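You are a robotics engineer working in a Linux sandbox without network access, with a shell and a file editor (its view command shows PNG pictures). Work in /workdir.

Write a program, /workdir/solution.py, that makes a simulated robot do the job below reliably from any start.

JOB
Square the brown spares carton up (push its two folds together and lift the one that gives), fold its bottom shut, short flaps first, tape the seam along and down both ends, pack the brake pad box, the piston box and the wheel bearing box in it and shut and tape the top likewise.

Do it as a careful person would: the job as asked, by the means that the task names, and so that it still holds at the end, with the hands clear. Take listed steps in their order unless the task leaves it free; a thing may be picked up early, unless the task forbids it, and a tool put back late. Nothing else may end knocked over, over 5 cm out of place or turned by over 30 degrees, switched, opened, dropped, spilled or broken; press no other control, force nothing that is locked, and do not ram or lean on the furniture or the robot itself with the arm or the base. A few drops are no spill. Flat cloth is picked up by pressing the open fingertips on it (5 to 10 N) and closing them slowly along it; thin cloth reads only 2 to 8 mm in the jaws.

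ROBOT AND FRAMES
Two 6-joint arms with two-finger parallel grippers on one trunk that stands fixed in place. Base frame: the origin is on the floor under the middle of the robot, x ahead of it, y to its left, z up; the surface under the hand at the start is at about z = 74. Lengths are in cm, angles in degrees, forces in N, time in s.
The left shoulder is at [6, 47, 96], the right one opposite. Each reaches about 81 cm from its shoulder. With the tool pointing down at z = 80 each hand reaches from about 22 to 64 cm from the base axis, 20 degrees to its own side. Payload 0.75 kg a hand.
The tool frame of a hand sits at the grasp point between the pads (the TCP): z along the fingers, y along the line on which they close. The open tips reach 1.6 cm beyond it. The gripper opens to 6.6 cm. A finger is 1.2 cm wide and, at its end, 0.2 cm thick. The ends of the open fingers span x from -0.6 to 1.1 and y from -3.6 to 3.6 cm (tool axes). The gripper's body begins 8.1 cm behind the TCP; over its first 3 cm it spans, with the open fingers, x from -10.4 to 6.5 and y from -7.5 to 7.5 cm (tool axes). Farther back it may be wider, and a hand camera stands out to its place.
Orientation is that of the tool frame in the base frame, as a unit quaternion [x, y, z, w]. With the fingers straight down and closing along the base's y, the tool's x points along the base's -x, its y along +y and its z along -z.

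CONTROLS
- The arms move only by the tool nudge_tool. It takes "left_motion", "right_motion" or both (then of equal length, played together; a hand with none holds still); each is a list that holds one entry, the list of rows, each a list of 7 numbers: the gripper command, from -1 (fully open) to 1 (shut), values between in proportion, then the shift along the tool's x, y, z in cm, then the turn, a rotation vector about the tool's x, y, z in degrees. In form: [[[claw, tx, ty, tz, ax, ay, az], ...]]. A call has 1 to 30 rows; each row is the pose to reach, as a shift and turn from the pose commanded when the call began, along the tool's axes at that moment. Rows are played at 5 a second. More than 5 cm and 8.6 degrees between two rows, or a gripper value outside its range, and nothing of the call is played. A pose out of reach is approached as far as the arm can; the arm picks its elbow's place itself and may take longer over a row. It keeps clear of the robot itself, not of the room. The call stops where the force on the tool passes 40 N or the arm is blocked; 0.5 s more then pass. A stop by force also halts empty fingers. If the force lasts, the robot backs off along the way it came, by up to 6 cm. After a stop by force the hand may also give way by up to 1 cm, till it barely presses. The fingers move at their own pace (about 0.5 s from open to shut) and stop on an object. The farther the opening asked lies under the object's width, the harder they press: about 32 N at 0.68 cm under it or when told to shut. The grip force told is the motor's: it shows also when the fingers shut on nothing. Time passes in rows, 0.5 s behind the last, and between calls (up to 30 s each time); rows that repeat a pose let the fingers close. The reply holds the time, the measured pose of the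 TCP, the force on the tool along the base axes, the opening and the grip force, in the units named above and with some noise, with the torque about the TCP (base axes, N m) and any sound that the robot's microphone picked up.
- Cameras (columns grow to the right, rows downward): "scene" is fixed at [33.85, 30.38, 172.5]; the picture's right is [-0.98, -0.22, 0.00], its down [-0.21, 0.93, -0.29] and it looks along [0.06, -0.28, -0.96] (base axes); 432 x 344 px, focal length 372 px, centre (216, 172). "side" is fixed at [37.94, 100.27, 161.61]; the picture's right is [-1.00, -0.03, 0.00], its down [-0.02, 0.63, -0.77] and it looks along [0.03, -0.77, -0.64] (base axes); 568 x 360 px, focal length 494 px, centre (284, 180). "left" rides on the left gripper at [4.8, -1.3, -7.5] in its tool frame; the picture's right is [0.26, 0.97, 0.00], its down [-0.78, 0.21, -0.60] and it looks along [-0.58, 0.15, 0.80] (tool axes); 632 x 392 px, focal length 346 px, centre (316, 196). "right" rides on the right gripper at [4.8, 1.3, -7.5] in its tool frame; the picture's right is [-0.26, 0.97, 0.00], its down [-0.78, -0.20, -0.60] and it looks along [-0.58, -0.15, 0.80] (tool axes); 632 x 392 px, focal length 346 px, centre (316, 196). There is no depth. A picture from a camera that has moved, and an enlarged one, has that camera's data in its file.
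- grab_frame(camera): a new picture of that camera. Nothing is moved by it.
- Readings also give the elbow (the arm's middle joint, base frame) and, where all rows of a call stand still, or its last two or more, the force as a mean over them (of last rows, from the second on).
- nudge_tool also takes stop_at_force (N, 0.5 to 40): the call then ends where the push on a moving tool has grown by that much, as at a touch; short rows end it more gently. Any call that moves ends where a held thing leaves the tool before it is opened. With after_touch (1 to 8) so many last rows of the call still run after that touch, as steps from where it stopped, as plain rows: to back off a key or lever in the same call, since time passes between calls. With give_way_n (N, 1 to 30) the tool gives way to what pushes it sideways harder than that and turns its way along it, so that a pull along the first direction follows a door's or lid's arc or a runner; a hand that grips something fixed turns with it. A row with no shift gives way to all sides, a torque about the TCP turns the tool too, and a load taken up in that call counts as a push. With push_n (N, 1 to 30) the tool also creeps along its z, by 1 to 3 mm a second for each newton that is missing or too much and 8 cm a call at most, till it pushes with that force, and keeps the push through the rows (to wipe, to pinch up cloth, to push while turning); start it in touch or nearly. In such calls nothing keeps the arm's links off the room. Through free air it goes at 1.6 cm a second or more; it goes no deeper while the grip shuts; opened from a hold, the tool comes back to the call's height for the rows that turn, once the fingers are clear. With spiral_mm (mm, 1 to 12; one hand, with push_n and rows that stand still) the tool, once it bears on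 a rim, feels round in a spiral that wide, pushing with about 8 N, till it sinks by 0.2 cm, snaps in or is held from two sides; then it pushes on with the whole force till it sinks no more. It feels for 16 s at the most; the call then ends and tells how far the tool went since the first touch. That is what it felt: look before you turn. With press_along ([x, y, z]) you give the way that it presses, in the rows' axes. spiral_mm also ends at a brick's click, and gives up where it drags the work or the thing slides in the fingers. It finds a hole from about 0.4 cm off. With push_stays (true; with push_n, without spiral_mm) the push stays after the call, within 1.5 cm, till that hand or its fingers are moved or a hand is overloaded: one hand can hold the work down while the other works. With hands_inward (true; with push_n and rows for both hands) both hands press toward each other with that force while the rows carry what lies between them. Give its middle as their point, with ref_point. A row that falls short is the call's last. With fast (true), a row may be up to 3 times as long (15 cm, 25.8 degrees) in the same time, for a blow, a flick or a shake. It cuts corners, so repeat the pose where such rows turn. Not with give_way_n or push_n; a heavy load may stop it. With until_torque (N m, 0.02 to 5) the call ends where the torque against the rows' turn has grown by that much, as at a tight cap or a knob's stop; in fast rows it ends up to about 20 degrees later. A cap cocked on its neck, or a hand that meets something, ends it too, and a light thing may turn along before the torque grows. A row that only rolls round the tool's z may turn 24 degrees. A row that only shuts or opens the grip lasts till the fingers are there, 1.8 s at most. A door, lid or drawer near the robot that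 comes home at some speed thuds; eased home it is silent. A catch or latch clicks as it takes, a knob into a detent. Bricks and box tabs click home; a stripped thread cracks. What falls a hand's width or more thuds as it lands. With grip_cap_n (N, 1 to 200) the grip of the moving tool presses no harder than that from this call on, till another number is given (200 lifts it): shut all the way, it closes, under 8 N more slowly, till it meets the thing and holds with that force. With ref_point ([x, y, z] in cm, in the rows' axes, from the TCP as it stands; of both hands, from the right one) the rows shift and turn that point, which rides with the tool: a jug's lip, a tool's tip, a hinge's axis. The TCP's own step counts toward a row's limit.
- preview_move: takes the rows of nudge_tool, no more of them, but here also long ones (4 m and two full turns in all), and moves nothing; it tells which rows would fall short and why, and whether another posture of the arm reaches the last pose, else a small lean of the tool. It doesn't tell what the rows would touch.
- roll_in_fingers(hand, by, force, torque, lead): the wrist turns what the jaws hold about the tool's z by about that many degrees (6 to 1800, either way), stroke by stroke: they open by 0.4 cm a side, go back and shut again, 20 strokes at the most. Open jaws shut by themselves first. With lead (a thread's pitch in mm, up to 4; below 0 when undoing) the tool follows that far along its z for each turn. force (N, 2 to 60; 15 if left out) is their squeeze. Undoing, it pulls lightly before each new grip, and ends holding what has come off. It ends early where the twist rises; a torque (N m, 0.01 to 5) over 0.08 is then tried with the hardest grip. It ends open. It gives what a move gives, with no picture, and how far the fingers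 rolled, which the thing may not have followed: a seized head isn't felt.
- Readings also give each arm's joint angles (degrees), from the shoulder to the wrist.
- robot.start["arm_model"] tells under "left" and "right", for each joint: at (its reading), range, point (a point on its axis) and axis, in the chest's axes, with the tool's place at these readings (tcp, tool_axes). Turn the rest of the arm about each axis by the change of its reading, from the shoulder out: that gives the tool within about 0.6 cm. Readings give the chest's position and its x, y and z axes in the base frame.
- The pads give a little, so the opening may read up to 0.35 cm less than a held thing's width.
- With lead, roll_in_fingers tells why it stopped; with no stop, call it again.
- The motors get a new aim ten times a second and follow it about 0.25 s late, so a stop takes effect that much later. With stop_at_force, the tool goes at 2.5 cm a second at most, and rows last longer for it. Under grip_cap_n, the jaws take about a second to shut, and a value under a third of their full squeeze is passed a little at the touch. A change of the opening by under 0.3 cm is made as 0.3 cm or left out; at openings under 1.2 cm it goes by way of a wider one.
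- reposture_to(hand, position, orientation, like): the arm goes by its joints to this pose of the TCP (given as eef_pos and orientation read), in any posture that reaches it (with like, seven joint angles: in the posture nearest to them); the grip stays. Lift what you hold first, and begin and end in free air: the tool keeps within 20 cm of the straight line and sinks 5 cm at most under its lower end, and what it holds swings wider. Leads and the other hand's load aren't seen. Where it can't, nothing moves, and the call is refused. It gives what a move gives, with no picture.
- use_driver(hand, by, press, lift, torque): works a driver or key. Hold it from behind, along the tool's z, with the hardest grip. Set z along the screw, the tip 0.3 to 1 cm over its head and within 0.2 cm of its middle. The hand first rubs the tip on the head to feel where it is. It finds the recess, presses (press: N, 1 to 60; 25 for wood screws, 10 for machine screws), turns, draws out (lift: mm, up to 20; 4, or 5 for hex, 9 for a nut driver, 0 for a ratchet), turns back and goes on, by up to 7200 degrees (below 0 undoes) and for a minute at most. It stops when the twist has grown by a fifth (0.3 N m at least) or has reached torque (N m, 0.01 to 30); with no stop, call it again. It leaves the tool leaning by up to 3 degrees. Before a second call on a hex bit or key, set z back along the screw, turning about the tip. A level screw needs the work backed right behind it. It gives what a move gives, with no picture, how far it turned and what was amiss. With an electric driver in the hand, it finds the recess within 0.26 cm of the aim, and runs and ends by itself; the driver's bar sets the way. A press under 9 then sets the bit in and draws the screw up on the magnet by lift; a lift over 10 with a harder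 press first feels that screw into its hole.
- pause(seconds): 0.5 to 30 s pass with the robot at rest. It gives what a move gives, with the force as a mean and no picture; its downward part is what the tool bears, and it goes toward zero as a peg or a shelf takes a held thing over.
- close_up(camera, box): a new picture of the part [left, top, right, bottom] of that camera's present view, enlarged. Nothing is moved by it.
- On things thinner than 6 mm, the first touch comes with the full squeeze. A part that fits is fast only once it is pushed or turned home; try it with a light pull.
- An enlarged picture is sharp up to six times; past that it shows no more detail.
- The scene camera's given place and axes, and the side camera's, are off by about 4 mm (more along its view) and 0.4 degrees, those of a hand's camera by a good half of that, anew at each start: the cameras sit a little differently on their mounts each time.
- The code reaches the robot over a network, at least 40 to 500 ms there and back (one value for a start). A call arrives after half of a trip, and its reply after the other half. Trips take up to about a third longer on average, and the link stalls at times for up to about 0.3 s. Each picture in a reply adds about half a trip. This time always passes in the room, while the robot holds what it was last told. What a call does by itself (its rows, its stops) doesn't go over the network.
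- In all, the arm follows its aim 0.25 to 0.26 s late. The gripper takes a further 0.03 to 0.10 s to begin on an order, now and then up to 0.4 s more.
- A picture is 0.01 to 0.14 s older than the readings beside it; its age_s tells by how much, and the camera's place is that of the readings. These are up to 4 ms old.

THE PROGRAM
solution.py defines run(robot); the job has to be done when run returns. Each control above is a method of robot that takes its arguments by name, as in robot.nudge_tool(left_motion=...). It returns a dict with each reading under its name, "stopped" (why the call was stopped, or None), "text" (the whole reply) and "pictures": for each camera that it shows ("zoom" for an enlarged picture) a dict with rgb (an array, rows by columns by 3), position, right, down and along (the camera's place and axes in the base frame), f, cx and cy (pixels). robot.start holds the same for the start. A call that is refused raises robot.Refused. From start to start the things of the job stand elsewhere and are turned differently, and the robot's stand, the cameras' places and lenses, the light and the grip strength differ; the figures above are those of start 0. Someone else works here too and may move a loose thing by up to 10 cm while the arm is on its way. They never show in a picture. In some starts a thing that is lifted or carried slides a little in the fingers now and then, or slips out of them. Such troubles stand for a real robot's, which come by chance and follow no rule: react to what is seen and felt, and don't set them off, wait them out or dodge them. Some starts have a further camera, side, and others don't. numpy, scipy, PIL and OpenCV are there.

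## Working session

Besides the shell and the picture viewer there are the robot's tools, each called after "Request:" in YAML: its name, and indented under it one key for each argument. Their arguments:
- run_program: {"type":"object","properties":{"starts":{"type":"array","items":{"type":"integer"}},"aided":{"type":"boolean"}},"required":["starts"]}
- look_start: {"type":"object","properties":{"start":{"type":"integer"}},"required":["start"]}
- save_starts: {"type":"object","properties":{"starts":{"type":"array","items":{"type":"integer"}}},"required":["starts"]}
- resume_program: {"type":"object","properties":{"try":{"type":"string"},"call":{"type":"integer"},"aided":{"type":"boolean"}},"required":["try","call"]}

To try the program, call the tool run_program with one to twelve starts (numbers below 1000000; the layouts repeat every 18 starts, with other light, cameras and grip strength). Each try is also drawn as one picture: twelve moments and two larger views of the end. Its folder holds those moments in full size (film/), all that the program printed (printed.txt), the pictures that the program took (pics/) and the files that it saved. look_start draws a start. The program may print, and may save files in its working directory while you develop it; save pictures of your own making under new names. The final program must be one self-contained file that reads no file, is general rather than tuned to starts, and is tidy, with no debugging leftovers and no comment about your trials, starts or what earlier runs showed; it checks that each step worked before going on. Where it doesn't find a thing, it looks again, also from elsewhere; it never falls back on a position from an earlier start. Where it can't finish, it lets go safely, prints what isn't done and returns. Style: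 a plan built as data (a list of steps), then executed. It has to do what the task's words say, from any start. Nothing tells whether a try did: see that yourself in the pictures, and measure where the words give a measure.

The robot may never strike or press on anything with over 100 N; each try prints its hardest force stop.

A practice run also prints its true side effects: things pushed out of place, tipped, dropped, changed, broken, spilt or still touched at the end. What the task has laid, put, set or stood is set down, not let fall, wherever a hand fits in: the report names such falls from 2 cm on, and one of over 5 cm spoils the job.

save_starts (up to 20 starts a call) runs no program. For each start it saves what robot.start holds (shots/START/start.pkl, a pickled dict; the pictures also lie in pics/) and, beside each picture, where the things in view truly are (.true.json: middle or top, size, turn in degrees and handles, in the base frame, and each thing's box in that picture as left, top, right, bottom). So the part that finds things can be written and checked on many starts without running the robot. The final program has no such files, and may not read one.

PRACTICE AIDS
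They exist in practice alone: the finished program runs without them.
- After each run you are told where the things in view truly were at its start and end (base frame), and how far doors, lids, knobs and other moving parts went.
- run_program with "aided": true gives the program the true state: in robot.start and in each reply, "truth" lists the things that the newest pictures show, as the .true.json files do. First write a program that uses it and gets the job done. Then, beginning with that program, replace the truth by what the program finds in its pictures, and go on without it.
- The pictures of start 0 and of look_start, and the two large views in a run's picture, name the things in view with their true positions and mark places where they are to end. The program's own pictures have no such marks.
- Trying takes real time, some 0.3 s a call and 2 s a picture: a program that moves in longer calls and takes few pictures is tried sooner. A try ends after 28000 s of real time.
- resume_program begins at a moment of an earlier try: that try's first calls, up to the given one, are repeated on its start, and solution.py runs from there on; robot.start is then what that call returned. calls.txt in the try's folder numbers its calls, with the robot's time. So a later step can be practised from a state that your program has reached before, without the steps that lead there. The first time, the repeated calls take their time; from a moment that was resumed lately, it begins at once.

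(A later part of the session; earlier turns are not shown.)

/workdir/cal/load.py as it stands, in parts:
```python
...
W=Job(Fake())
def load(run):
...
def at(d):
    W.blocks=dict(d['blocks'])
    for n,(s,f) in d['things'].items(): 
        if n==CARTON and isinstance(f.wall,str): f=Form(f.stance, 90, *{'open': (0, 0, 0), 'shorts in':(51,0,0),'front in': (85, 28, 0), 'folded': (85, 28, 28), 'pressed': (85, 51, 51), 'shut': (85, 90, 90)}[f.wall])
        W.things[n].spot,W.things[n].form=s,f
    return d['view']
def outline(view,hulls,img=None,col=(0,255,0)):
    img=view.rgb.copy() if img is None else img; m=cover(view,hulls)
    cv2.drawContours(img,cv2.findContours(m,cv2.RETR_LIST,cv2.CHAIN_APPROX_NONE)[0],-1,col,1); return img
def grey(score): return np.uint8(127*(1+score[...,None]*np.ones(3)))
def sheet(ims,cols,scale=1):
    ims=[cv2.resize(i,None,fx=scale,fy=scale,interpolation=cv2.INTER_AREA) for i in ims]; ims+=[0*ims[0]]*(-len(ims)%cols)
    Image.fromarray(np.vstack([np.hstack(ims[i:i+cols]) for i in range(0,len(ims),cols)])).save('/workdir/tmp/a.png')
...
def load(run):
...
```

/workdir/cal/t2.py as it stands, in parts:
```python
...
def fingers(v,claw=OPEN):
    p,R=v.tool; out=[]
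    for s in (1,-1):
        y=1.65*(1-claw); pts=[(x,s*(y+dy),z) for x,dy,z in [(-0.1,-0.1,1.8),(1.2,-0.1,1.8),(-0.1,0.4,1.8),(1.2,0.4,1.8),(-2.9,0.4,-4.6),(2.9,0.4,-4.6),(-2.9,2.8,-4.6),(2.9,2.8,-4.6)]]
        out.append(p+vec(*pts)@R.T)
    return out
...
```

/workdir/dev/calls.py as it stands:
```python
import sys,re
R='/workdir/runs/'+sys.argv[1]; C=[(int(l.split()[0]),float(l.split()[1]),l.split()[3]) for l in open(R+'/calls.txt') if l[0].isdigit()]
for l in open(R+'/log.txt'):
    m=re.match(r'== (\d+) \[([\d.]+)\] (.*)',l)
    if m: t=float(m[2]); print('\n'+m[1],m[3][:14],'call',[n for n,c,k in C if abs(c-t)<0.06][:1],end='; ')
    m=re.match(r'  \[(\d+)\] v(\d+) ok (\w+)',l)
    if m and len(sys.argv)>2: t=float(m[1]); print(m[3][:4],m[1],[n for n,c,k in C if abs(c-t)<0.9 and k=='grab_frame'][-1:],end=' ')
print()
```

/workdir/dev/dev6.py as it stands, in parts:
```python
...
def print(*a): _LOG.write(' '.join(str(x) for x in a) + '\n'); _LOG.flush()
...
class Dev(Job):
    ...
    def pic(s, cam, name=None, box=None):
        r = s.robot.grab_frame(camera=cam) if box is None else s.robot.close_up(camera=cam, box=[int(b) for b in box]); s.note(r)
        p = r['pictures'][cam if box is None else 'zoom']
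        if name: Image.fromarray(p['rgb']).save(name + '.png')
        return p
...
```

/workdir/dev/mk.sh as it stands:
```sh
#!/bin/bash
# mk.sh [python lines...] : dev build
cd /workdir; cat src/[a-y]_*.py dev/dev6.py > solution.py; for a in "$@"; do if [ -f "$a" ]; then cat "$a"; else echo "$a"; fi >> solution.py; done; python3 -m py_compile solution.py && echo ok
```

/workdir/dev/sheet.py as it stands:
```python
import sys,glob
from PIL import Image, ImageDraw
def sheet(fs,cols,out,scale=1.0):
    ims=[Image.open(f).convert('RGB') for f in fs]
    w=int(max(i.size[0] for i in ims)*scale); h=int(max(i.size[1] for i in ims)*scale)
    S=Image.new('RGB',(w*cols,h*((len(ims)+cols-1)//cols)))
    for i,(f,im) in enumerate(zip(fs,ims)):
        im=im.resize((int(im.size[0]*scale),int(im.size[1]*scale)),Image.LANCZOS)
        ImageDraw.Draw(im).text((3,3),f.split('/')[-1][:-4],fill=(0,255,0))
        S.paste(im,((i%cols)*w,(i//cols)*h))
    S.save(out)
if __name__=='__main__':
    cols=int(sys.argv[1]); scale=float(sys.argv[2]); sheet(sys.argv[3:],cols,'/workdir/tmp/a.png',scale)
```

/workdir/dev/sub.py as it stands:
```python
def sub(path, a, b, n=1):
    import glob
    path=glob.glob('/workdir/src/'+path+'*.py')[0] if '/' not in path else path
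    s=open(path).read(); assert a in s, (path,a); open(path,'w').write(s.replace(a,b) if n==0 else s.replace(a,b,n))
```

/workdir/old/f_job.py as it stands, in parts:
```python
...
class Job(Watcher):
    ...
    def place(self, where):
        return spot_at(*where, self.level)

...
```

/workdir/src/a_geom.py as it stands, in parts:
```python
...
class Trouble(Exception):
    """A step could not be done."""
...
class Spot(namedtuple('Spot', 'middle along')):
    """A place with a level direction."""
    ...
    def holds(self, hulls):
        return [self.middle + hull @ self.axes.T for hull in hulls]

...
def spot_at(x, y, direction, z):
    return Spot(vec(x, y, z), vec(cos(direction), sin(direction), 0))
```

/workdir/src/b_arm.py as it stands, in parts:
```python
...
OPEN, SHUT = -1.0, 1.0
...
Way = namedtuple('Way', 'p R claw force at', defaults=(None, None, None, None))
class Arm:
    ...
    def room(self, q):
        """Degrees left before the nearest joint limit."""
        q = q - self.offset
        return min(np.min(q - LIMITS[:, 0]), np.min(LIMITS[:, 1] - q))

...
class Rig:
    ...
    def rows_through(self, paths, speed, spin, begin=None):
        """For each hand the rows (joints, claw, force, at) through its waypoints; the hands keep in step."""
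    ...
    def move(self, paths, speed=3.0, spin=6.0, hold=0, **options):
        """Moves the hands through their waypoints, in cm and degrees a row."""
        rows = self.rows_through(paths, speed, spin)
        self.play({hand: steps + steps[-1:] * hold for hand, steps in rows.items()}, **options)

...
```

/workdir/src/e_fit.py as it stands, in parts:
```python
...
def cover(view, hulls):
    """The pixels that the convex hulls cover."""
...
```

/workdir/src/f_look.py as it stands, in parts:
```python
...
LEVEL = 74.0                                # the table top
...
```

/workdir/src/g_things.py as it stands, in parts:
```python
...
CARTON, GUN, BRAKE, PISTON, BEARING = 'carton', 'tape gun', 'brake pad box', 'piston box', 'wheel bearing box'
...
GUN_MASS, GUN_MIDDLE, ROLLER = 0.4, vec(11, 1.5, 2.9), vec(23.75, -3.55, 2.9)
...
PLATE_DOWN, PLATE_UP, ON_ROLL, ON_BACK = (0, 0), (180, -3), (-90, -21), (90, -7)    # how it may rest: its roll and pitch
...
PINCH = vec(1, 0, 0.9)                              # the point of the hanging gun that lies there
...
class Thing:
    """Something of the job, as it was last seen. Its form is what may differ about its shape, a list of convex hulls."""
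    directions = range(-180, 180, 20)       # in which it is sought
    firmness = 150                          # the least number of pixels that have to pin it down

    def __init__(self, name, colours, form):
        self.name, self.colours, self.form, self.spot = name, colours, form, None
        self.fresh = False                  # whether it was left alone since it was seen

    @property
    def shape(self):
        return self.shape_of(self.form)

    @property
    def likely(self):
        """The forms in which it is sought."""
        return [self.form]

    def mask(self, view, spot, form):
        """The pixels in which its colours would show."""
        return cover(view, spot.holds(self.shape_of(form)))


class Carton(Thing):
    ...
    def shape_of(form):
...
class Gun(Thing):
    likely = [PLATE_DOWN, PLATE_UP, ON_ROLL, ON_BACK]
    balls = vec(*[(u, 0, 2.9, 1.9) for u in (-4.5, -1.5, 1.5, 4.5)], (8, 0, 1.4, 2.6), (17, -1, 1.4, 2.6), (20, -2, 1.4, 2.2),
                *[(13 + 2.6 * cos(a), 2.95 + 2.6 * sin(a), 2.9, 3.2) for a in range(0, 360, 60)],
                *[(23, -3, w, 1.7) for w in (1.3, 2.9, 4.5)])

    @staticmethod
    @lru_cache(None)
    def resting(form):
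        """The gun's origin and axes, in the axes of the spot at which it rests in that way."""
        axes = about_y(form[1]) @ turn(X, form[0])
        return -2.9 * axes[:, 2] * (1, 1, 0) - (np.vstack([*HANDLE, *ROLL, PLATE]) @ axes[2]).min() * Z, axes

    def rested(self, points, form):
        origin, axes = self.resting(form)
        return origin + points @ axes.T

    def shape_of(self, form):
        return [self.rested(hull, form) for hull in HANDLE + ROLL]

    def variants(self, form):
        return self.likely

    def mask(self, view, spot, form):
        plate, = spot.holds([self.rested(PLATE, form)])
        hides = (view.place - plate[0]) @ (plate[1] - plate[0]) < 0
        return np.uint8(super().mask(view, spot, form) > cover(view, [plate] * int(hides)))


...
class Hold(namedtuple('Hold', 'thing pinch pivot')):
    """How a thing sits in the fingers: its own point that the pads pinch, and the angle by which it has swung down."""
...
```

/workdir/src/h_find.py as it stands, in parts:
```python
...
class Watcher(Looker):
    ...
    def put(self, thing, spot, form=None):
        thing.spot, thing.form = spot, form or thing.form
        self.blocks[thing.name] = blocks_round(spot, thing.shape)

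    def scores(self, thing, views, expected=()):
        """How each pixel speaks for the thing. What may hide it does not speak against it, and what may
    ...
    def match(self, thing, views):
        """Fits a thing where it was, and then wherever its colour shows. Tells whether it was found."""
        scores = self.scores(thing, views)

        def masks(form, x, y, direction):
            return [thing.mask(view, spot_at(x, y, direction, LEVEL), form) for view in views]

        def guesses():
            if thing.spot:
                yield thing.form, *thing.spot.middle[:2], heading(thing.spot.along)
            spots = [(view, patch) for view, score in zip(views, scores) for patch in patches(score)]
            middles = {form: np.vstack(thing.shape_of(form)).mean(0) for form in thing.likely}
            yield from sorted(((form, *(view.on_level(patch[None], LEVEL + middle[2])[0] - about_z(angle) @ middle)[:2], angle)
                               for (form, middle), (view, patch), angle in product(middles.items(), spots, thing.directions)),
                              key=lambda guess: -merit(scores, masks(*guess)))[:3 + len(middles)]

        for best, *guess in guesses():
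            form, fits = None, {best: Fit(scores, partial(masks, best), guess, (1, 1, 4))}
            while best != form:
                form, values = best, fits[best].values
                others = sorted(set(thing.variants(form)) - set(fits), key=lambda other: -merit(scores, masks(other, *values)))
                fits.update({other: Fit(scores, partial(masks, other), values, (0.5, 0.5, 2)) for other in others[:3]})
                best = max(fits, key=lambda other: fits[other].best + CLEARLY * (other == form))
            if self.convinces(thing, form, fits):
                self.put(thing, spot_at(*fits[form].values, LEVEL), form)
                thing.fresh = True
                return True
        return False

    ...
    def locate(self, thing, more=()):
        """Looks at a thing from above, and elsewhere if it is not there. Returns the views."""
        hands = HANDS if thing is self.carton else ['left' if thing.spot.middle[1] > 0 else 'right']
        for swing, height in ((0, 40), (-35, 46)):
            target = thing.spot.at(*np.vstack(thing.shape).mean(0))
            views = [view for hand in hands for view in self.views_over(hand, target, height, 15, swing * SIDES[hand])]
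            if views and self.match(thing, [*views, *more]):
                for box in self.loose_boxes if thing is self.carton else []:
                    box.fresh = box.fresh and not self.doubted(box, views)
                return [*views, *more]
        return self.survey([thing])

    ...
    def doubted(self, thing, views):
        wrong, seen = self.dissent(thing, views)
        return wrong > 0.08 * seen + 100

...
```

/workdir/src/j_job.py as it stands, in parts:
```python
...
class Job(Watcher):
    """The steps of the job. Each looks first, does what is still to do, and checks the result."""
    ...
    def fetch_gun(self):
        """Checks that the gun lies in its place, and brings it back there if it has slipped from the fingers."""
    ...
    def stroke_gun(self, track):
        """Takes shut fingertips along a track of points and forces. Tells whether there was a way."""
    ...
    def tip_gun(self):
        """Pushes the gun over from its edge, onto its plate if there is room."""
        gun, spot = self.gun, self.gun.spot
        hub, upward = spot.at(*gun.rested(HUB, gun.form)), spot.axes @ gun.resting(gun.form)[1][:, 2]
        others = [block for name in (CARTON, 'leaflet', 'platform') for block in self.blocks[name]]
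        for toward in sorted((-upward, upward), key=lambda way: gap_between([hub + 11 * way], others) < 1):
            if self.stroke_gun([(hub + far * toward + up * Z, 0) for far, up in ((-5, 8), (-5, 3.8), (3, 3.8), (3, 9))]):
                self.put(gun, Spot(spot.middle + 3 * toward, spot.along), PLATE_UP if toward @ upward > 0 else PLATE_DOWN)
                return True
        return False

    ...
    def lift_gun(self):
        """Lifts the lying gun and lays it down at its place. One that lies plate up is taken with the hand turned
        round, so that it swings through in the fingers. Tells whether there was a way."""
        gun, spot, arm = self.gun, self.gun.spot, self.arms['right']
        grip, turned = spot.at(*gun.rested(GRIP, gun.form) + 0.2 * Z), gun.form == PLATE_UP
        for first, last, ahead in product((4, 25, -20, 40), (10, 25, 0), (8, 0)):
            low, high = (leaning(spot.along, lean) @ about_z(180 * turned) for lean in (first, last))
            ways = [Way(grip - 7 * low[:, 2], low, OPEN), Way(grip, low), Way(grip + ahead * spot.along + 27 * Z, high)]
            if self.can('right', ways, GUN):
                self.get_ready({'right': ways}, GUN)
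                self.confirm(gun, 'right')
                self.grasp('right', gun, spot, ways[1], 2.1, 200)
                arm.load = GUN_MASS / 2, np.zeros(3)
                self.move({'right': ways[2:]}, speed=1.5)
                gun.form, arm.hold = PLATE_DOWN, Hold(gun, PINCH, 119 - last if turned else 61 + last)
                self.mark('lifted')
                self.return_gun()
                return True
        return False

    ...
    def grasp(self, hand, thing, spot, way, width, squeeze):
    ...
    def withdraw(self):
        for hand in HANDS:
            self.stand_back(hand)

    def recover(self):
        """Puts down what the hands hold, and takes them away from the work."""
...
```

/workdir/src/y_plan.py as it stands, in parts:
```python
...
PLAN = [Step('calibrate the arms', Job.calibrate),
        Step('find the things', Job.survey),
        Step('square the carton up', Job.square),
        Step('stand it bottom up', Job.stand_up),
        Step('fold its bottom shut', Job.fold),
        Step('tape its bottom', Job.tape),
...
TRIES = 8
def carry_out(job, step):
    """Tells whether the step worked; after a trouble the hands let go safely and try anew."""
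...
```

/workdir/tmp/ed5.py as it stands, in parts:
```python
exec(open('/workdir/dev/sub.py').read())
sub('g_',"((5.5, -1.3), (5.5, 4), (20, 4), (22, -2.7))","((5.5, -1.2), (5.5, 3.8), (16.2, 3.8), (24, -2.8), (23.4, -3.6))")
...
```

View /workdir/tmp/a.png

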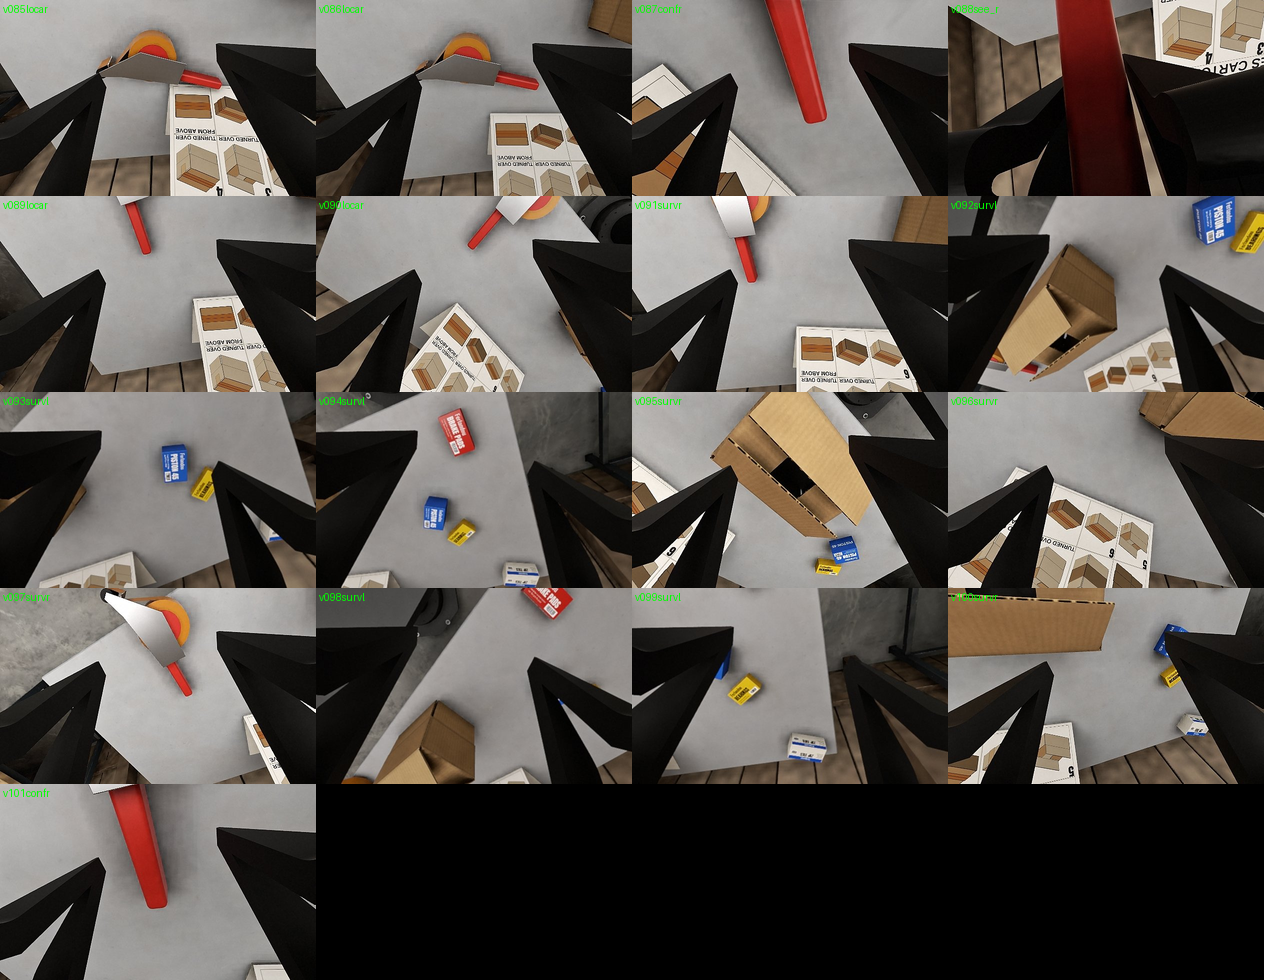

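```bash
cd /workdir && cat src/e_fit.py | sed -n 1,83p; cat > cal/g7.py <<'E'
exec(open('/workdir/cal/load.py').read())
L=load('141_start112'); ims=[]
v=at(L[163]); t=W.gun; h=t.spot.holds(t.shape); ims+=[outline(v,h),outline(v,h,grey(W.scores(t,[v],h)[0]))]
v=at(L[121]); h=spot_at(32.1,-38,-29,LEVEL).holds(t.shape_of(ON_BACK)); ims+=[outline(v,h),outline(v,h,grey(W.scores(t,[v])[0]))]
sheet(ims,2,0.8)
E
python3 cal/g7.py
```

```text
# --------------------------------------------------------------------------- fitting shapes to pictures
# Hue, its tolerance, and the least strength of colour with which a pixel counts.
COLOURS = {'card': (3, 11, 0.07), 'tape': (1, 10, 0.2), 'red': (-26, 13, 0.06), 'yellow': (21, 8, 0.1), 'blue': (186, 22, 0.07)}
PLAY = cv2.getStructuringElement(cv2.MORPH_ELLIPSE, (35, 35))   # how far an outline may be off, in pixels


def cover(view, hulls):
    """The pixels that the convex hulls cover."""
    mask = np.zeros(view.rgb.shape[:2], np.uint8)
    for hull in hulls:
        points = np.clip(view.pixels(hull), -2000, 2000)
        cv2.fillConvexPoly(mask, cv2.convexHull(np.int32(np.round(16 * points))), 1, shift=4)
    return mask


def likeness(view, colours):
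    """For each pixel from 1, has one of the colours, over 0, cannot tell, to -1, has not."""
    hue, strength, light = view.tints
    score = np.full(hue.shape, -1, np.float32)
    for colour in colours:
        middle, spread, least = COLOURS[colour]
        fits = np.abs(wrap(hue - middle)) < spread + 0.3 / (strength + 0.01)
        level = np.maximum(least, 0.45 * cv2.dilate(np.float32(strength * fits * (light > 0.2)), np.ones((5, 5))))
        score = np.maximum(score, np.where(fits, np.clip((strength / level - 1) * 2.5, -1, 1), -1))
    return np.float32(score * np.clip((light - 0.1) / 0.1, 0, 1))


def redness(view):
    """Scores for the red of the gun's handle in the hand's shadow. The darkest pixels tell nothing."""
    red, green, blue = np.moveaxis(view.colours(1), -1, 0)
    total = red + green + blue
    score = np.clip(12 * ((red - green - np.maximum(green - blue, 0)) / (total + 45) - 0.2), -1, 1)
    return np.where(score > 0, score, score * np.clip(total / 50 - 0.5, 0, 1))


def filled(score):
    """The scores with each patch of colour filled out to its convex outline, over print and labels."""
    joined = cv2.morphologyEx(np.uint8(score > 0.5), cv2.MORPH_OPEN, np.ones((2, 2)))
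    for outline in cv2.findContours(cv2.dilate(joined, np.ones((3, 3))), cv2.RETR_EXTERNAL, cv2.CHAIN_APPROX_SIMPLE)[0]:
        inside = cv2.fillConvexPoly(np.zeros_like(joined), cv2.convexHull(outline), 1)
        score[cv2.erode(inside, np.ones((5, 5))) > 0] = 1
    return score


def patches(score):
    """The middles of the largest patches of a colour."""
    _, _, stats, middles = cv2.connectedComponentsWithStats(np.uint8(score > 0.5))
    return [middles[k] for k in 1 + np.argsort(-stats[1:, cv2.CC_STAT_AREA])[:3] if stats[k, cv2.CC_STAT_AREA] > 200]


def merit(scores, masks):
    return sum(cv2.sumElems(cv2.copyTo(score, mask))[0] for score, mask in zip(scores, masks))


class Fit:
    """The values with which the masks of a shape, one for each picture of scores, cover its colour best."""

    def __init__(self, scores, masks, guess, steps, doubt=lambda *values: 0):
        self.scores, self.masks, self.values, self.doubt = scores, masks, vec(*guess), doubt
        for size in (4, 1, 0.3):
            simplex = self.values + size * np.vstack([np.zeros(len(steps)), np.diag(steps)])
            self.values = minimize(lambda values: -self.merit(values), self.values, method='Nelder-Mead',
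                                   options={'initial_simplex': simplex, 'xatol': 0.1 * size, 'fatol': 1e9, 'maxfev': 250}).x
        self.best = self.merit(self.values)

    def merit(self, values):
        return merit(self.scores, self.masks(*values)) - self.doubt(*values)

    @cached_property
    def misfit(self):
        """The share of the pixels near the outline that speak against it."""
        wrong = told = 1.0
        for score, mask in zip(self.scores, self.masks(*self.values)):
            inside = cv2.morphologyEx(mask, cv2.MORPH_CLOSE, np.ones((5, 5)))
            near, far = (cv2.morphologyEx(inside, cv2.MORPH_GRADIENT, np.ones((n, n))) > 0 for n in (5, 17))
            agreed = (score * (2.0 * inside - 1))[far & ~near]
            wrong, told = wrong - agreed[agreed < 0].sum(), told + np.abs(agreed).sum()
        return wrong / told

    def firmness(self, changes):
        """The least number of pixels that speak against changing any one value by that much."""
        return min(self.best - self.merit(self.values + way * change) for change in np.diag(changes) for way in (-1, 1))
```

View /workdir/tmp/a.png

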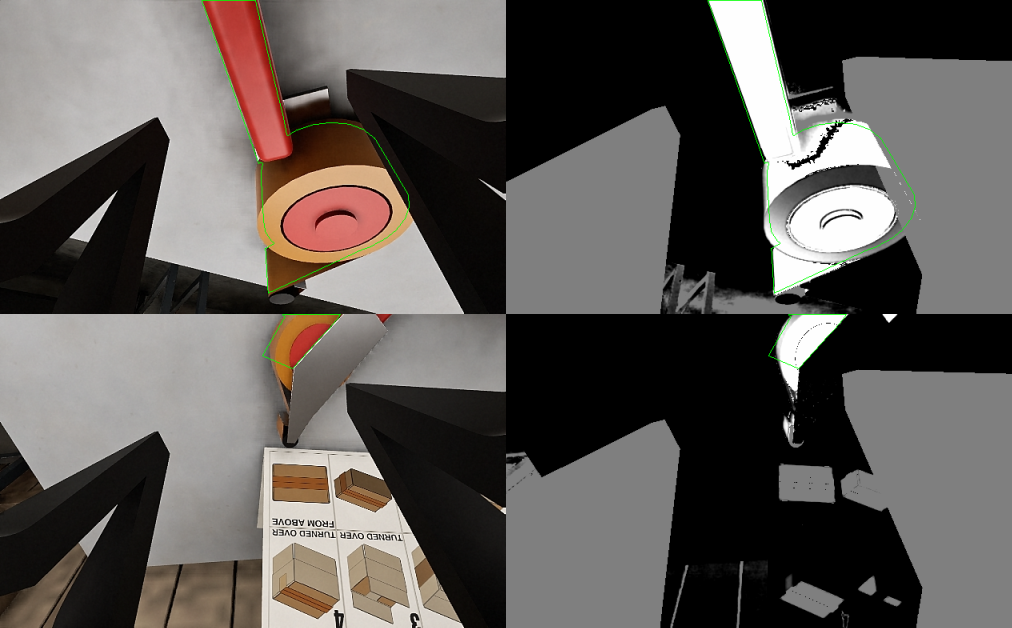

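```bash
cd /workdir && cat dev/sub.py; cat src/f_look.py
```

```text
def sub(path, a, b, n=1):
    import glob
    path=glob.glob('/workdir/src/'+path+'*.py')[0] if '/' not in path else path
    s=open(path).read(); assert a in s, (path,a); open(path,'w').write(s.replace(a,b) if n==0 else s.replace(a,b,n))

# --------------------------------------------------------------------------- looking
LEVEL = 74.0                                # the table top
FINGER_HULLS = vec([(x, y, z) for z, xs, ys in ((1.8, (-0.1, 1.2), (-0.1, 0.4)), (-4.6, (-2.9, 2.6), (0.3, 2.3)))
                    for x in xs for y in ys],
                   [(x, y, z) for z in (-4.4, -6.6) for x in (-2.9, 2.55) for y in (-0.2, 3)])
# Camera places, for the left hand, and turns about the line of sight from which the arms are calibrated.
SIGHTINGS = ([(26, 14, 112, 0), (36, 26, 104, 35), (36, 12, 122, -30)],
             [(20, 12, 97, 100), (42, 14, 110, -110), (24, 32, 120, 150), (28, 20, 104, -150)],
             [(30, 10, 104, -70), (22, 24, 108, 70), (40, 22, 118, 130), (28, 12, 120, -140)])


def board_through(points, dice):
    """The block round the leaning board on which most of the points lie."""
    points, best = points[(points[:, 2] > LEVEL + 2) & (np.linalg.norm(points - (60, 0, LEVEL), axis=1) < 70)], []
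    for a, b, c in points[dice.integers(len(points), size=(400, 3))]:
        normal = cross(b - a, c - a)
        if 0.2 < abs(normal[2]) / (np.linalg.norm(normal) + 1e-9) < 0.8:
            best = max(best, points[np.abs((points - a) @ unit(normal)) < 0.5], key=len)
    if len(best) < 40:
        raise Trouble('the leaflet was not seen')
    best = best[np.linalg.norm(best - np.median(best, axis=0), axis=1) < 25]
    axes = frame(np.linalg.svd(best - best.mean(0), full_matrices=False)[2][2], y=Z)
    low, high = (best @ axes).min(0), (best @ axes).max(0)
    return Block(axes @ (low + high) / 2, axes, (high - low) / 2 * (1, 1, 0) + (3, 3, 0.4))


class Looker(Mover):
    """Takes pictures with the hand cameras, and calibrates the arms by them."""

    def __init__(self, robot):
        super().__init__(robot)
        self.lens = {hand: View(arm, robot.start['pictures'][hand]).on_hand for hand, arm in self.arms.items()}
        self.blocks['unknown'] = [Block(vec(50, 0, 77), np.eye(3), vec(32, 90, 6))]
        self.blocks['leaflet'] = [Block(vec(78, 0, 88), turn(Y, 25), vec(16, 90, 20))]

    def snap(self, hand):
        """A picture, with masks for what the robot hides and for what lies behind the work."""
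        view = View(self.arms[hand], self.robot.grab_frame(camera=hand)['pictures'][hand])
        p, R = view.tool
        fingers = FINGER_HULLS + self.width(hand) / 2 * Y
        other = self.arms[OTHER[hand]]
        balls = [(middle, radius) for middle, radius in zip(*balls_of(other, other.joints, other.claw))
                 if (middle - view.place) @ view.axes[:, 2] > radius]
        view.hidden = cover(view, [p + hull * (1, side, 1) @ R.T for hull in fingers for side in (1, -1)]
                            + [middle + CORNERS * (radius, radius, 0) @ view.axes.T for middle, radius in balls])
        rows, columns = np.indices(view.hidden.shape)
        ground = view.on_level(np.c_[columns.ravel(), rows.ravel()], LEVEL).reshape(*rows.shape, 3)
        view.backdrop = cover(view, hulls_of(self.blocks['leaflet'])) | (np.abs(ground[..., :2] - (45, 0)) > (35, 85)).any(-1)
        return view

    def viewpoint(self, hand, place, target, spin=0):
        """The camera at that place, with the target in the part of the picture that the fingers leave free."""
        sight = unit(target - place)
        down = turn(sight, spin) @ (unit((target - self.arms[hand].shoulder) * (1, 1, 0)) + Z)
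        at, axes = self.lens[hand]
        return Way(place, frame(sight, y=down) @ (axes @ turn(X, 12)).T, OPEN, at=at)

    def views_from(self, hand, viewpoints):
        """A picture from the first of the viewpoints that the hand, if idle, can get to, as a list of one or none."""
        for way in [] if self.arms[hand].hold or self.arms[hand].force.any() else viewpoints:
            with suppress(NoRoom):
                goal = self.posture_for(hand, [way], room=10)
                if self.gauge(hand, claw=OPEN)(goal) > 2.5:
                    self.travel(hand, goal, OPEN)
                    self.glide(hand, goal)
                    return [self.snap(hand)]
        return []

    def views_over(self, hand, target, height=42, back=13, swing=0):
        """A picture from above the target, from the side of the hand's shoulder."""
        toward = about_z(swing) @ unit((self.arms[hand].shoulder - target) * (1, 1, 0))
        return self.views_from(hand, (self.viewpoint(hand, target + (back + more) * toward + (height - less) * Z, target, spin)
                                      for more, less in ((0, 0), (6, 2), (12, 4), (20, 6), (-6, 0), (28, 8))
                                      for spin in (0, 50, -50, 180)))

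    def calibrate(self):
        """Finds the errors of both arms' readings from many pictures of the leaflet, and where that stands."""
        for hand, arm in self.arms.items():
            for lift in (4, 8, 2):
                with suppress(self.robot.Refused):
                    self.swing(hand, arm.aim - vec(0, lift, 0, 0, 0, 0))
                    break
        target, views = vec(70, -10, 86), []
        for sightings in SIGHTINGS:
            for hand, side in SIDES.items():
                for x, y, z, spin in sightings:
                    views += self.views_from(hand, (self.viewpoint(hand, vec(x - out, (y + out) * side, z), target, spin + more)
                                                    for out in (0, 4, 8) for more in (0, 25, -25)))
            bundle = Bundle(views)
            commanded = [arm.aim - arm.offset for arm in self.arms.values()]
            miss = bundle.adjust(list(self.arms.values()))
            for arm, q in zip(self.arms.values(), commanded):
                arm.aim = q + arm.offset
            target = np.median(bundle.points, axis=0)
            useful = [view.arm.name for view, count in zip(views, np.bincount(bundle.view)) if count > 60]
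            if miss < 0.15 and min(map(useful.count, HANDS)) >= 6:
                self.blocks['leaflet'] = [board_through(bundle.points, self.dice)]
                for arm in self.arms.values():
                    arm.white = white_in(view for view in views if view.arm is arm)
                return
        raise Trouble('the arms could not be calibrated')
```

```bash
cd /workdir && python3 - <<'E'
exec(open('/workdir/dev/sub.py').read())
sub('g_','''    firmness = 150                          # the least number of pixels that have to pin it down
''','''    firmness = 150                          # the least number of pixels that have to pin it down
    play = 0.08                             # the share of its pixels that may speak against its place
''')
sub('g_','''    def mask(self, view, spot, form):
        """The pixels''','''    def middle(self, form):
        return np.vstack(self.shape_of(form)).mean(0)

    def mask(self, view, spot, form):
        """The pixels''')
sub('g_','''    likely = [PLATE_DOWN, PLATE_UP, ON_ROLL, ON_BACK]
''','''    likely = [PLATE_DOWN, PLATE_UP, ON_ROLL, ON_BACK]
    play = 0.2                              # glare may wash its roll out
''')
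sub('h_','return wrong > 0.08 * seen + 100','return wrong > thing.play * seen + 100')
sub('h_','''middles = {form: np.vstack(thing.shape_of(form)).mean(0) for form in thing.likely}''','''middles = {form: thing.middle(form) for form in thing.likely}''')
sub('h_','''            if self.convinces(thing, form, fits):
                self.put(thing, spot_at(*fits[form].values, LEVEL), form)
''','''            spot = spot_at(*fits[form].values, LEVEL)
            in_view = any(cover(view, [spot.at(*thing.middle(form))[None]]).any() for view in views)
            if in_view and self.convinces(thing, form, fits):
                self.put(thing, spot, form)
''')
sub('h_','''            target = thing.spot.at(*np.vstack(thing.shape).mean(0))
''','''            target = thing.spot.at(*thing.middle(thing.form))
''')
sub('j_','product((4, 25, -20, 40), (10, 25, 0), (8, 0))','product((4, 25, -20, 40), (25, 10, 0), (8, 0))')
E
cat > dev/t_gun3.py <<'E'
FROM='138_start111'; MARKS=False; TRIES=12
DROPS = [0.2, 0.28, 0.14, 0.34, 0.05]
class Dev(Dev):
    def start_strip(s):
        if not DROPS: raise SystemError('again at the strip')
        roller = s.roller; DROP = DROPS.pop(0)
        ways = [roller(26, 0, 20, across=7), roller(15, 3, 35, across=9), roller(0, 3, 45, across=11), roller(-14, 3, 45, across=9), roller(-15.5, 2, 38)]
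        rows = s.rows_through({'right': ways}, 3, 6)['right']; k = max(1, int(DROP * len(rows))); print('DROP at row', k, 'of', len(rows))
        s.play({'right': rows[:k] + [(q, -0.4, f, a) for q, c, f, a in rows[k:k + 1] * 4]})
        s.move({'right': [Way(None, claw=SHUT)]}, hold=3); s.pic('scene', f'dropped{4-len(DROPS)}'); t = s.truth.get(GUN); print('gun', t['centre'], t['yaw'], t['tilt'])
        raise Trouble('practice drop')
    def convinces(s, thing, form, fits):
        return super().convinces(thing, form, fits) if Job.convinces(s, thing, form, fits) else False
def main(b):
    step = PLAN[b.stepno]
    if not getattr(b, 'gun_home', None) or b.gun.form not in b.gun.likely: b.gun.form = PLATE_DOWN; b.put(b.gun, b.gun.spot); b.gun_home = None
    try: print('result', carry_out(b, step))
    except SystemError as e: print(e)
    b.pic('scene', 'end')
E
bash dev/mk.sh dev/t_gun3.py
```

```text
ok
```

Request:
resume_program:
  try: "138_start111"
  call: 472
  aided: true

```text
start 111: the program ran to its end; ended at 2395 s after 620 calls; force stops 3, the hardest at 56 N; side effects: spares carton left top is still touched; picture: runs/142_start111/film.png
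truly, at the start (base frame, cm): brake pad box middle [31.1, 6.3, 75.5], turned -100.0 degrees; brown spares carton inside top [34.6, -11.5, 81.8], turned -85.0 degrees; piston box middle [51.5, 17.2, 76.6], turned 5.0 degrees; wheel bearing box middle [51.8, 4.7, 75.4], turned -7.0 degrees; brown spares carton back wall middle [40.4, -26.0, 75.1], turned to 178.0 degrees (shut 90.0, open 0.0); brown spares carton back bottom flap middle [31.5, -26.8, 75.1], turned to 0.0 degrees (shut 90.0, open 0.0); brown spares carton right bottom flap middle [32.2, -29.8, 74.4], turned to -0.0 degrees (shut 90.0, open 0.0); brown spares carton right wall middle [40.7, -29.0, 74.4], turned to 2.0 degrees (shut 90.0, open 0.0); brown spares carton front bottom flap middle [30.2, -11.9, 74.2], turned to 0.0 degrees (shut 90.0, open 0.0); brown spares carton back top flap middle [49.2, -25.2, 75.1], turned to 0.0 degrees (shut 90.0, open 0.0); brown spares carton left bottom flap middle [30.3, -8.8, 74.8], turned to 0.0 degrees (shut 90.0, open 0.0); brown spares carton left wall middle [38.8, -8.1, 74.8], turned to 2.0 degrees (shut 90.0, open 0.0); brown spares carton right top flap middle [49.1, -28.2, 74.4], turned to -0.0 degrees (shut 90.0, open 0.0); brown spares carton front top flap middle [47.9, -10.3, 74.2], turned to 0.0 degrees (shut 90.0, open 0.0); brown spares carton left top flap middle [47.2, -7.3, 74.8], turned to 0.0 degrees (shut 90.0, open 0.0)
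truly, at the end (base frame, cm): brown spares carton middle [52.2, -1.9, 79.2], turned -101.0 degrees; brake pad box middle [47.1, 3.0, 76.2], turned -153.0 degrees; brown spares carton inside top [44.7, -0.4, 74.8], turned -101.0 degrees; wheel bearing box middle [46.9, 2.8, 79.1], turned 26.0 degrees; brown spares carton left top flap middle [46.0, 6.4, 83.2], turned to 101.0 degrees (shut 90.0, open 0.0); brown spares carton left wall middle [46.7, 10.1, 79.2], turned to 89.8 degrees (shut 90.0, open 0.0); red tape gun middle [44.0, -14.3, 78.9], turned 169.0 degrees; brown spares carton right wall middle [42.6, -10.9, 79.2], turned to 89.8 degrees (shut 90.0, open 0.0); brown spares carton back top flap middle [40.1, 0.5, 86.7], turned to 51.4 degrees (shut 90.0, open 0.0); brown spares carton left bottom flap middle [46.0, 6.3, 74.5], turned to 89.7 degrees (shut 90.0, open 0.0); brown spares carton front top flap middle [49.3, -1.3, 86.7], turned to 50.3 degrees (shut 90.0, open 0.0); brown spares carton back wall middle [37.1, 1.0, 79.2], turned to 90.2 degrees (shut 90.0, open 0.0); brown spares carton right top flap middle [43.4, -7.2, 84.1], turned to 87.1 degrees (shut 90.0, open 0.0); brown spares carton back bottom flap middle [40.9, 0.3, 74.2], turned to 90.0 degrees (shut 90.0, open 0.0); brown spares carton front bottom flap middle [48.5, -1.1, 74.2], turned to 90.0 degrees (shut 90.0, open 0.0); leaflet middle [78.1, -15.9, 87.3], turned -77.0 degrees
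truly, parts that move: brown spares carton back wall turns from 90 (shut) to 0 (open) degrees: 178 at the start, 45 to 178 on the way, 90.2 at the end; brown spares carton back bottom flap turns from 90 (shut) to 0 (open) degrees: 0 at the start, 0 to 90.4 on the way, 90 at the end; brown spares carton right bottom flap turns from 90 (shut) to 0 (open) degrees: -0 at the start, -0 to 114.6 on the way, 89.7 at the end; brown spares carton right wall turns from 90 (shut) to 0 (open) degrees: 2 at the start, 2 to 135 on the way, 89.8 at the end; brown spares carton front bottom flap turns from 90 (shut) to 0 (open) degrees: 0 at the start, 0 to 90.3 on the way, 90 at the end; brown spares carton back top flap turns from 90 (shut) to 0 (open) degrees: 0 at the start, -1.3 to 90.3 on the way, 51.4 at the end; brown spares carton left bottom flap turns from 90 (shut) to 0 (open) degrees: 0 at the start, 0 to 114.9 on the way, 89.7 at the end; brown spares carton left wall turns from 90 (shut) to 0 (open) degrees: 2 at the start, 2 to 135 on the way, 89.8 at the end
```

```bash
cd /workdir && grep "tape g\|DROP\|^gun\|Trouble\|result\|again\|real\|CRASH\|>>" runs/142_start111/log.txt | grep -v "practice\|thud" | cut -c1-125 | head -70; python3 dev/sheet.py 3 0.9 runs/142_start111/dropped*.png runs/142_start111/end.png
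```

```text
  [1209] v101 ok tape g  (40.2 -60.2 0.0) err(0.75 0.05 0.04) mis 0.037 firm 484
  [1295] v110 confirm tape g 276/37191 err(0.75 0.05 0.04)
  [1305] v111 hold tape g (-0.1 -0.4 0.1 -2.2 -0.2) mis 0.073 w 2.16 err(-1.1 0.0 0.5) piv 95.1 true 91.3
  [1308] v112 hold tape g (0.5 0.2 -0.1 0.1 0.0) mis 0.028 w 2.16 err(-0.8 0.1 0.2) piv 107.9 true 108.4
DROP at row 8 of 41
gun [52.5, -45.2, 76.8] -61.0 174
  [1366] v121 ok tape g (180, -3) (51.8 -35.0 -64.9) err(0.77 -0.24 -0.88) mis 0.015 firm 1270
  [1373] v122 confirm tape g 0/11470 err(0.57 -0.44 -0.88)
  [1392] v123 hold tape g (0.0 2.2 30.7 -0.4 -0.0) mis 0.001 w 2.16 err(0.2 0.0 1.9) piv 124.7 true 124.7
  [1441] v130 ok tape g (180, -3) (44.8 -61.2 178.9) err(0.61 0.52 -0.13) mis 0.033 firm 263
  [1447] v131 confirm tape g 2129/12335 err(0.51 1.12 0.87)
  [1464] v132 hold tape g (0.3 1.9 21.1 0.1 -0.0) mis 0.029 w 2.16 err(-0.0 0.1 1.4) piv 115.1 true 123.3
  [1511] v139 ok tape g (180, -3) (44.6 -60.4 179.7) err(0.64 -0.01 -0.26) mis 0.019 firm 317
  [1520] v140 confirm tape g 0/12761 err(0.64 -0.01 -0.26)
  [1536] v141 hold tape g (-0.0 2.4 32.7 -0.6 -0.0) mis 0.001 w 2.16 err(0.0 -0.0 1.5) piv 126.7 true 125.6
Trouble at "tape its top": the right arm cannot reach [ 72. -60. 100.]
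  [1543] v142 hold tape g (-0.0 -0.1 0.3 -0.7 -0.1) mis 0.005 w 2.16 err(-0.1 0.1 1.6) piv 127.0 true 126.1
  [1600] v151 ok tape g (180, -3) (43.8 -61.7 179.7) err(0.59 0.33 0.73) mis 0.016 firm 317
  [1605] v152 confirm tape g 0/11872 err(0.49 0.63 0.73)
  [1621] v153 hold tape g (0.0 2.5 32.4 -0.5 -0.0) mis 0.001 w 2.16 err(0.3 0.1 1.7) piv 126.4 true 126.4
Trouble at "tape its top": the right arm cannot reach [ 72. -60. 100.]
  [1629] v154 hold tape g (-0.0 -0.1 0.9 -0.8 -0.1) mis 0.006 w 2.16 err(0.1 0.0 1.9) piv 127.3 true 125.8
  [1686] v163 ok tape g (180, -3) (44.5 -61.7 178.4) err(0.61 0.45 0.36) mis 0.020 firm 303
  [1691] v164 confirm tape g 279/12300 err(0.51 0.85 0.36)
  [1708] v165 hold tape g (0.0 2.4 32.8 -0.7 -0.1) mis 0.001 w 2.16 err(0.1 0.1 1.7) piv 126.8 true 125.8
Trouble at "tape its top": the right arm cannot reach [ 72. -60. 100.]
  [1716] v166 hold tape g (-0.0 -0.0 -1.0 -0.2 -0.0) mis 0.001 w 2.16 err(0.2 0.1 1.8) piv 125.8 true 125.6
  [1772] v175 ok tape g (180, -3) (43.8 -61.7 177.5) err(0.64 0.45 -0.49) mis 0.024 firm 226
  [1780] v176 confirm tape g 2762/12243 err(0.54 1.05 0.51)
Trouble at "tape its top": the tape gun is not where it was seen
  [1800] v179 ok tape g  (44.3 -63.5 176.3) err(0.87 0.20 0.34) mis 0.015 firm 573
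  [1806] v180 confirm tape g 0/11674 err(0.77 0.30 0.34)
  [1822] v181 hold tape g (-0.0 2.3 28.9 -0.4 -0.0) mis 0.002 w 2.16 err(-0.2 0.1 1.4) piv 122.9 true 122.1
   >> 1831.1 ['stopped in row 21 (right hand)=the force on the tool passed its limit at 56 N (the reading', 'l(-3 5 -4)(-0.2 
Trouble at "tape its top": stopped in row 21 (right hand): the force on the tool passed its limit at 56 N (the readings are f
  [1841] v182 hold tape g (0.0 -0.1 1.3 -0.8 -0.1) mis 0.011 w 2.16 err(-0.4 -0.0 1.6) piv 124.2 true 121.6
   >> 1847.5 ['stopped in row 16 (right hand)=the force on the tool passed its limit at 41 N (the reading', 'l(-2 5 -4)(-0.1 
Trouble at "tape its top": stopped in row 16 (right hand): the force on the tool passed its limit at 41 N (the readings are f
  [1857] v183 hold tape g (0.8 -0.1 -9.7 0.6 -0.1) mis 0.003 w 2.16 err(-0.9 0.0 0.5) piv 114.5 true 115.2
  [1885] v186 ok tape g  (40.0 -59.4 1.0) err(0.70 0.05 0.01) mis 0.032 firm 475
  [1946] v195 confirm tape g 415/38132 err(0.70 0.05 0.01)
  [1956] v196 hold tape g (0.2 -0.4 8.2 -0.2 0.0) mis 0.018 w 2.16 err(-0.7 0.1 0.3) piv 103.2 true 103.7
  [1959] v197 hold tape g (0.4 0.0 -3.9 -0.4 0.1) mis 0.028 w 2.16 err(-0.8 0.1 -0.1) piv 104.1 true 103.7
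  [1961] v198 hold tape g (-0.0 -0.1 -2.1 -0.2 0.1) mis 0.025 w 2.16 err(-0.7 0.1 0.0) piv 105.9 true 106.0
DROP at row 11 of 40
gun [48.8, -33.0, 78.9] -91.0 90
  [1992] v201 ok tape g (-90, -21) (49.5 -25.5 -89.3) err(0.48 -1.83 1.68) mis 0.106 firm 216
  [2005] v202 ok tape g (-90, -21) (48.7 -26.0 -112.9) err(-0.16 -1.79 1.14) mis 0.104 firm 459
  [2019] v203 ok tape g (-90, -21) (48.4 -26.7 -141.1) err(-1.02 -1.27 -0.06) mis 0.095 firm 714
  [2034] v204 ok tape g (-90, -21) (50.9 -27.6 -172.2) err(0.32 0.18 -0.16) mis 0.035 firm 161
  [2077] v211 ok tape g (180, -3) (49.4 -18.2 114.6) err(-1.23 7.81 -57.35) mis 0.103 firm 157
Trouble at "tape its top": the left arm has no room at [43. -1. 80.]
  [2183] v227 ok tape g (-90, -21) (51.1 -26.1 172.5) err(0.46 -0.12 0.51) mis 0.063 firm 237
Trouble at "tape its top": the tape gun was not found
  [2290] v242 ok tape g (-90, -21) (52.3 -21.0 170.6) err(0.71 0.28 0.55) mis 0.016 firm 198
Trouble at "tape its top": the right arm has no room at [ 40. -20.  80.]
  [2307] v245 ok tape g  (52.2 -21.1 169.8) err(0.63 0.17 -0.24) mis 0.064 firm 250
  [2376] v257 ok tape g  (52.9 -15.0 149.6) err(-0.34 1.22 -17.40) mis 0.061 firm 196
   >> 2394.0 ['stopped in row 1 (left hand)=the force on the tool passed its limit at 53 N (the readings ', 'l(0 0 3)(0.1 -0.
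Trouble at "tape its top": stopped in row 1 (left hand): the force on the tool passed its limit at 53 N (the readings are fro
result False
real 1052 clock 2394.0
```

```bash
cd /workdir && python3 - <<'E'
exec(open('/workdir/dev/sub.py').read())
sub('j_','''        """Pushes the gun over from its edge, onto its plate if there is room."""''','''        """Presses on the gun where it stands on edge and pulls it over, onto its plate if there is room."""''')
sub('j_','''            if self.stroke_gun([(hub + far * toward + up * Z, 0) for far, up in ((-5, 8), (-5, 3.8), (3, 3.8), (3, 9))]):
                self.put(gun, Spot(spot.middle + 3 * toward, spot.along), PLATE_UP if toward @ upward > 0 else PLATE_DOWN)
''','''            if self.stroke_gun([(hub + far * toward + up * Z, push) for far, up, push in
                                ((1, 9, 0), (1, 5, 0), (1, 5, 7), (4.5, 4.9, 7), (8, 3.6, 4), (8, 9, 0))]):
                self.put(gun, Spot(spot.middle + 7 * toward, spot.along), PLATE_UP if toward @ upward > 0 else PLATE_DOWN)
''')
sub('j_','''        """Lifts the lying gun and lays it down at its place. One that lies plate up is taken with the hand turned
        round, so that it swings through in the fingers. Tells whether there was a way."""''','''        """Lifts the lying gun in a light grip, so that it swings down, and lays it at its place. One that lies plate
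        up is taken with the hand turned round. Tells whether there was a way."""''')
sub('j_','product((4, 25, -20, 40), (25, 10, 0), (8, 0))','product((4, 25, -20, 40), (10, 0, 25), (8, 0))')
sub('j_','''                self.grasp('right', gun, spot, ways[1], 2.1, 200)
                arm.load = GUN_MASS / 2, np.zeros(3)
                self.move({'right': ways[2:]}, speed=1.5)
                gun.form, arm.hold = PLATE_DOWN, Hold(gun, PINCH, 119 - last if turned else 61 + last)
''','''                self.grasp('right', gun, spot, ways[1], 2.1, 12)
                arm.load = GUN_MASS / 2, np.zeros(3)
                gun.form, arm.hold = PLATE_DOWN, Hold(gun, PINCH + 2 * turned * Z, 105 - last if turned else 75 + last)
                self.move({'right': ways[2:]}, speed=1.5)
                self.move({'right': [Way(None)]}, hold=3, grip_cap_n=200)
''')
E
python3 dev/calls.py 142_start111 x | tr ' ' '\n' | paste -sd' ' | grep -o "tape 1366 [^ ]*\|tape 1992 [^ ]*"
cat > dev/t_gun4.py <<'E'
FROM='142_start111'; MARKS=False
class Dev(Dev):
    def convinces(s, thing, form, fits):
        return super().convinces(thing, form, fits) if Job.convinces(s, thing, form, fits) else False
def main(b):
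    for attempt in range(2):
        try:
            if attempt: b.recover()
            b.fetch_gun(); print('result fetched'); break
        except (Trouble, b.robot.Refused) as e: print('Trouble', e)
    b.withdraw(); b.pic('scene', 'end')
E
bash dev/mk.sh dev/t_gun4.py
cat > dev/gl.sh <<'E'
grep -h "tape g\|DROP\|^gun\|Trouble\|result\|again\|real\|CRASH\|>>" /workdir/runs/$1*/log.txt | grep -v "practice" | cut -c1-125 | head -${2:-40}
E
```

```text
tape 1366 [555]
tape 1992 [884]
ok
```

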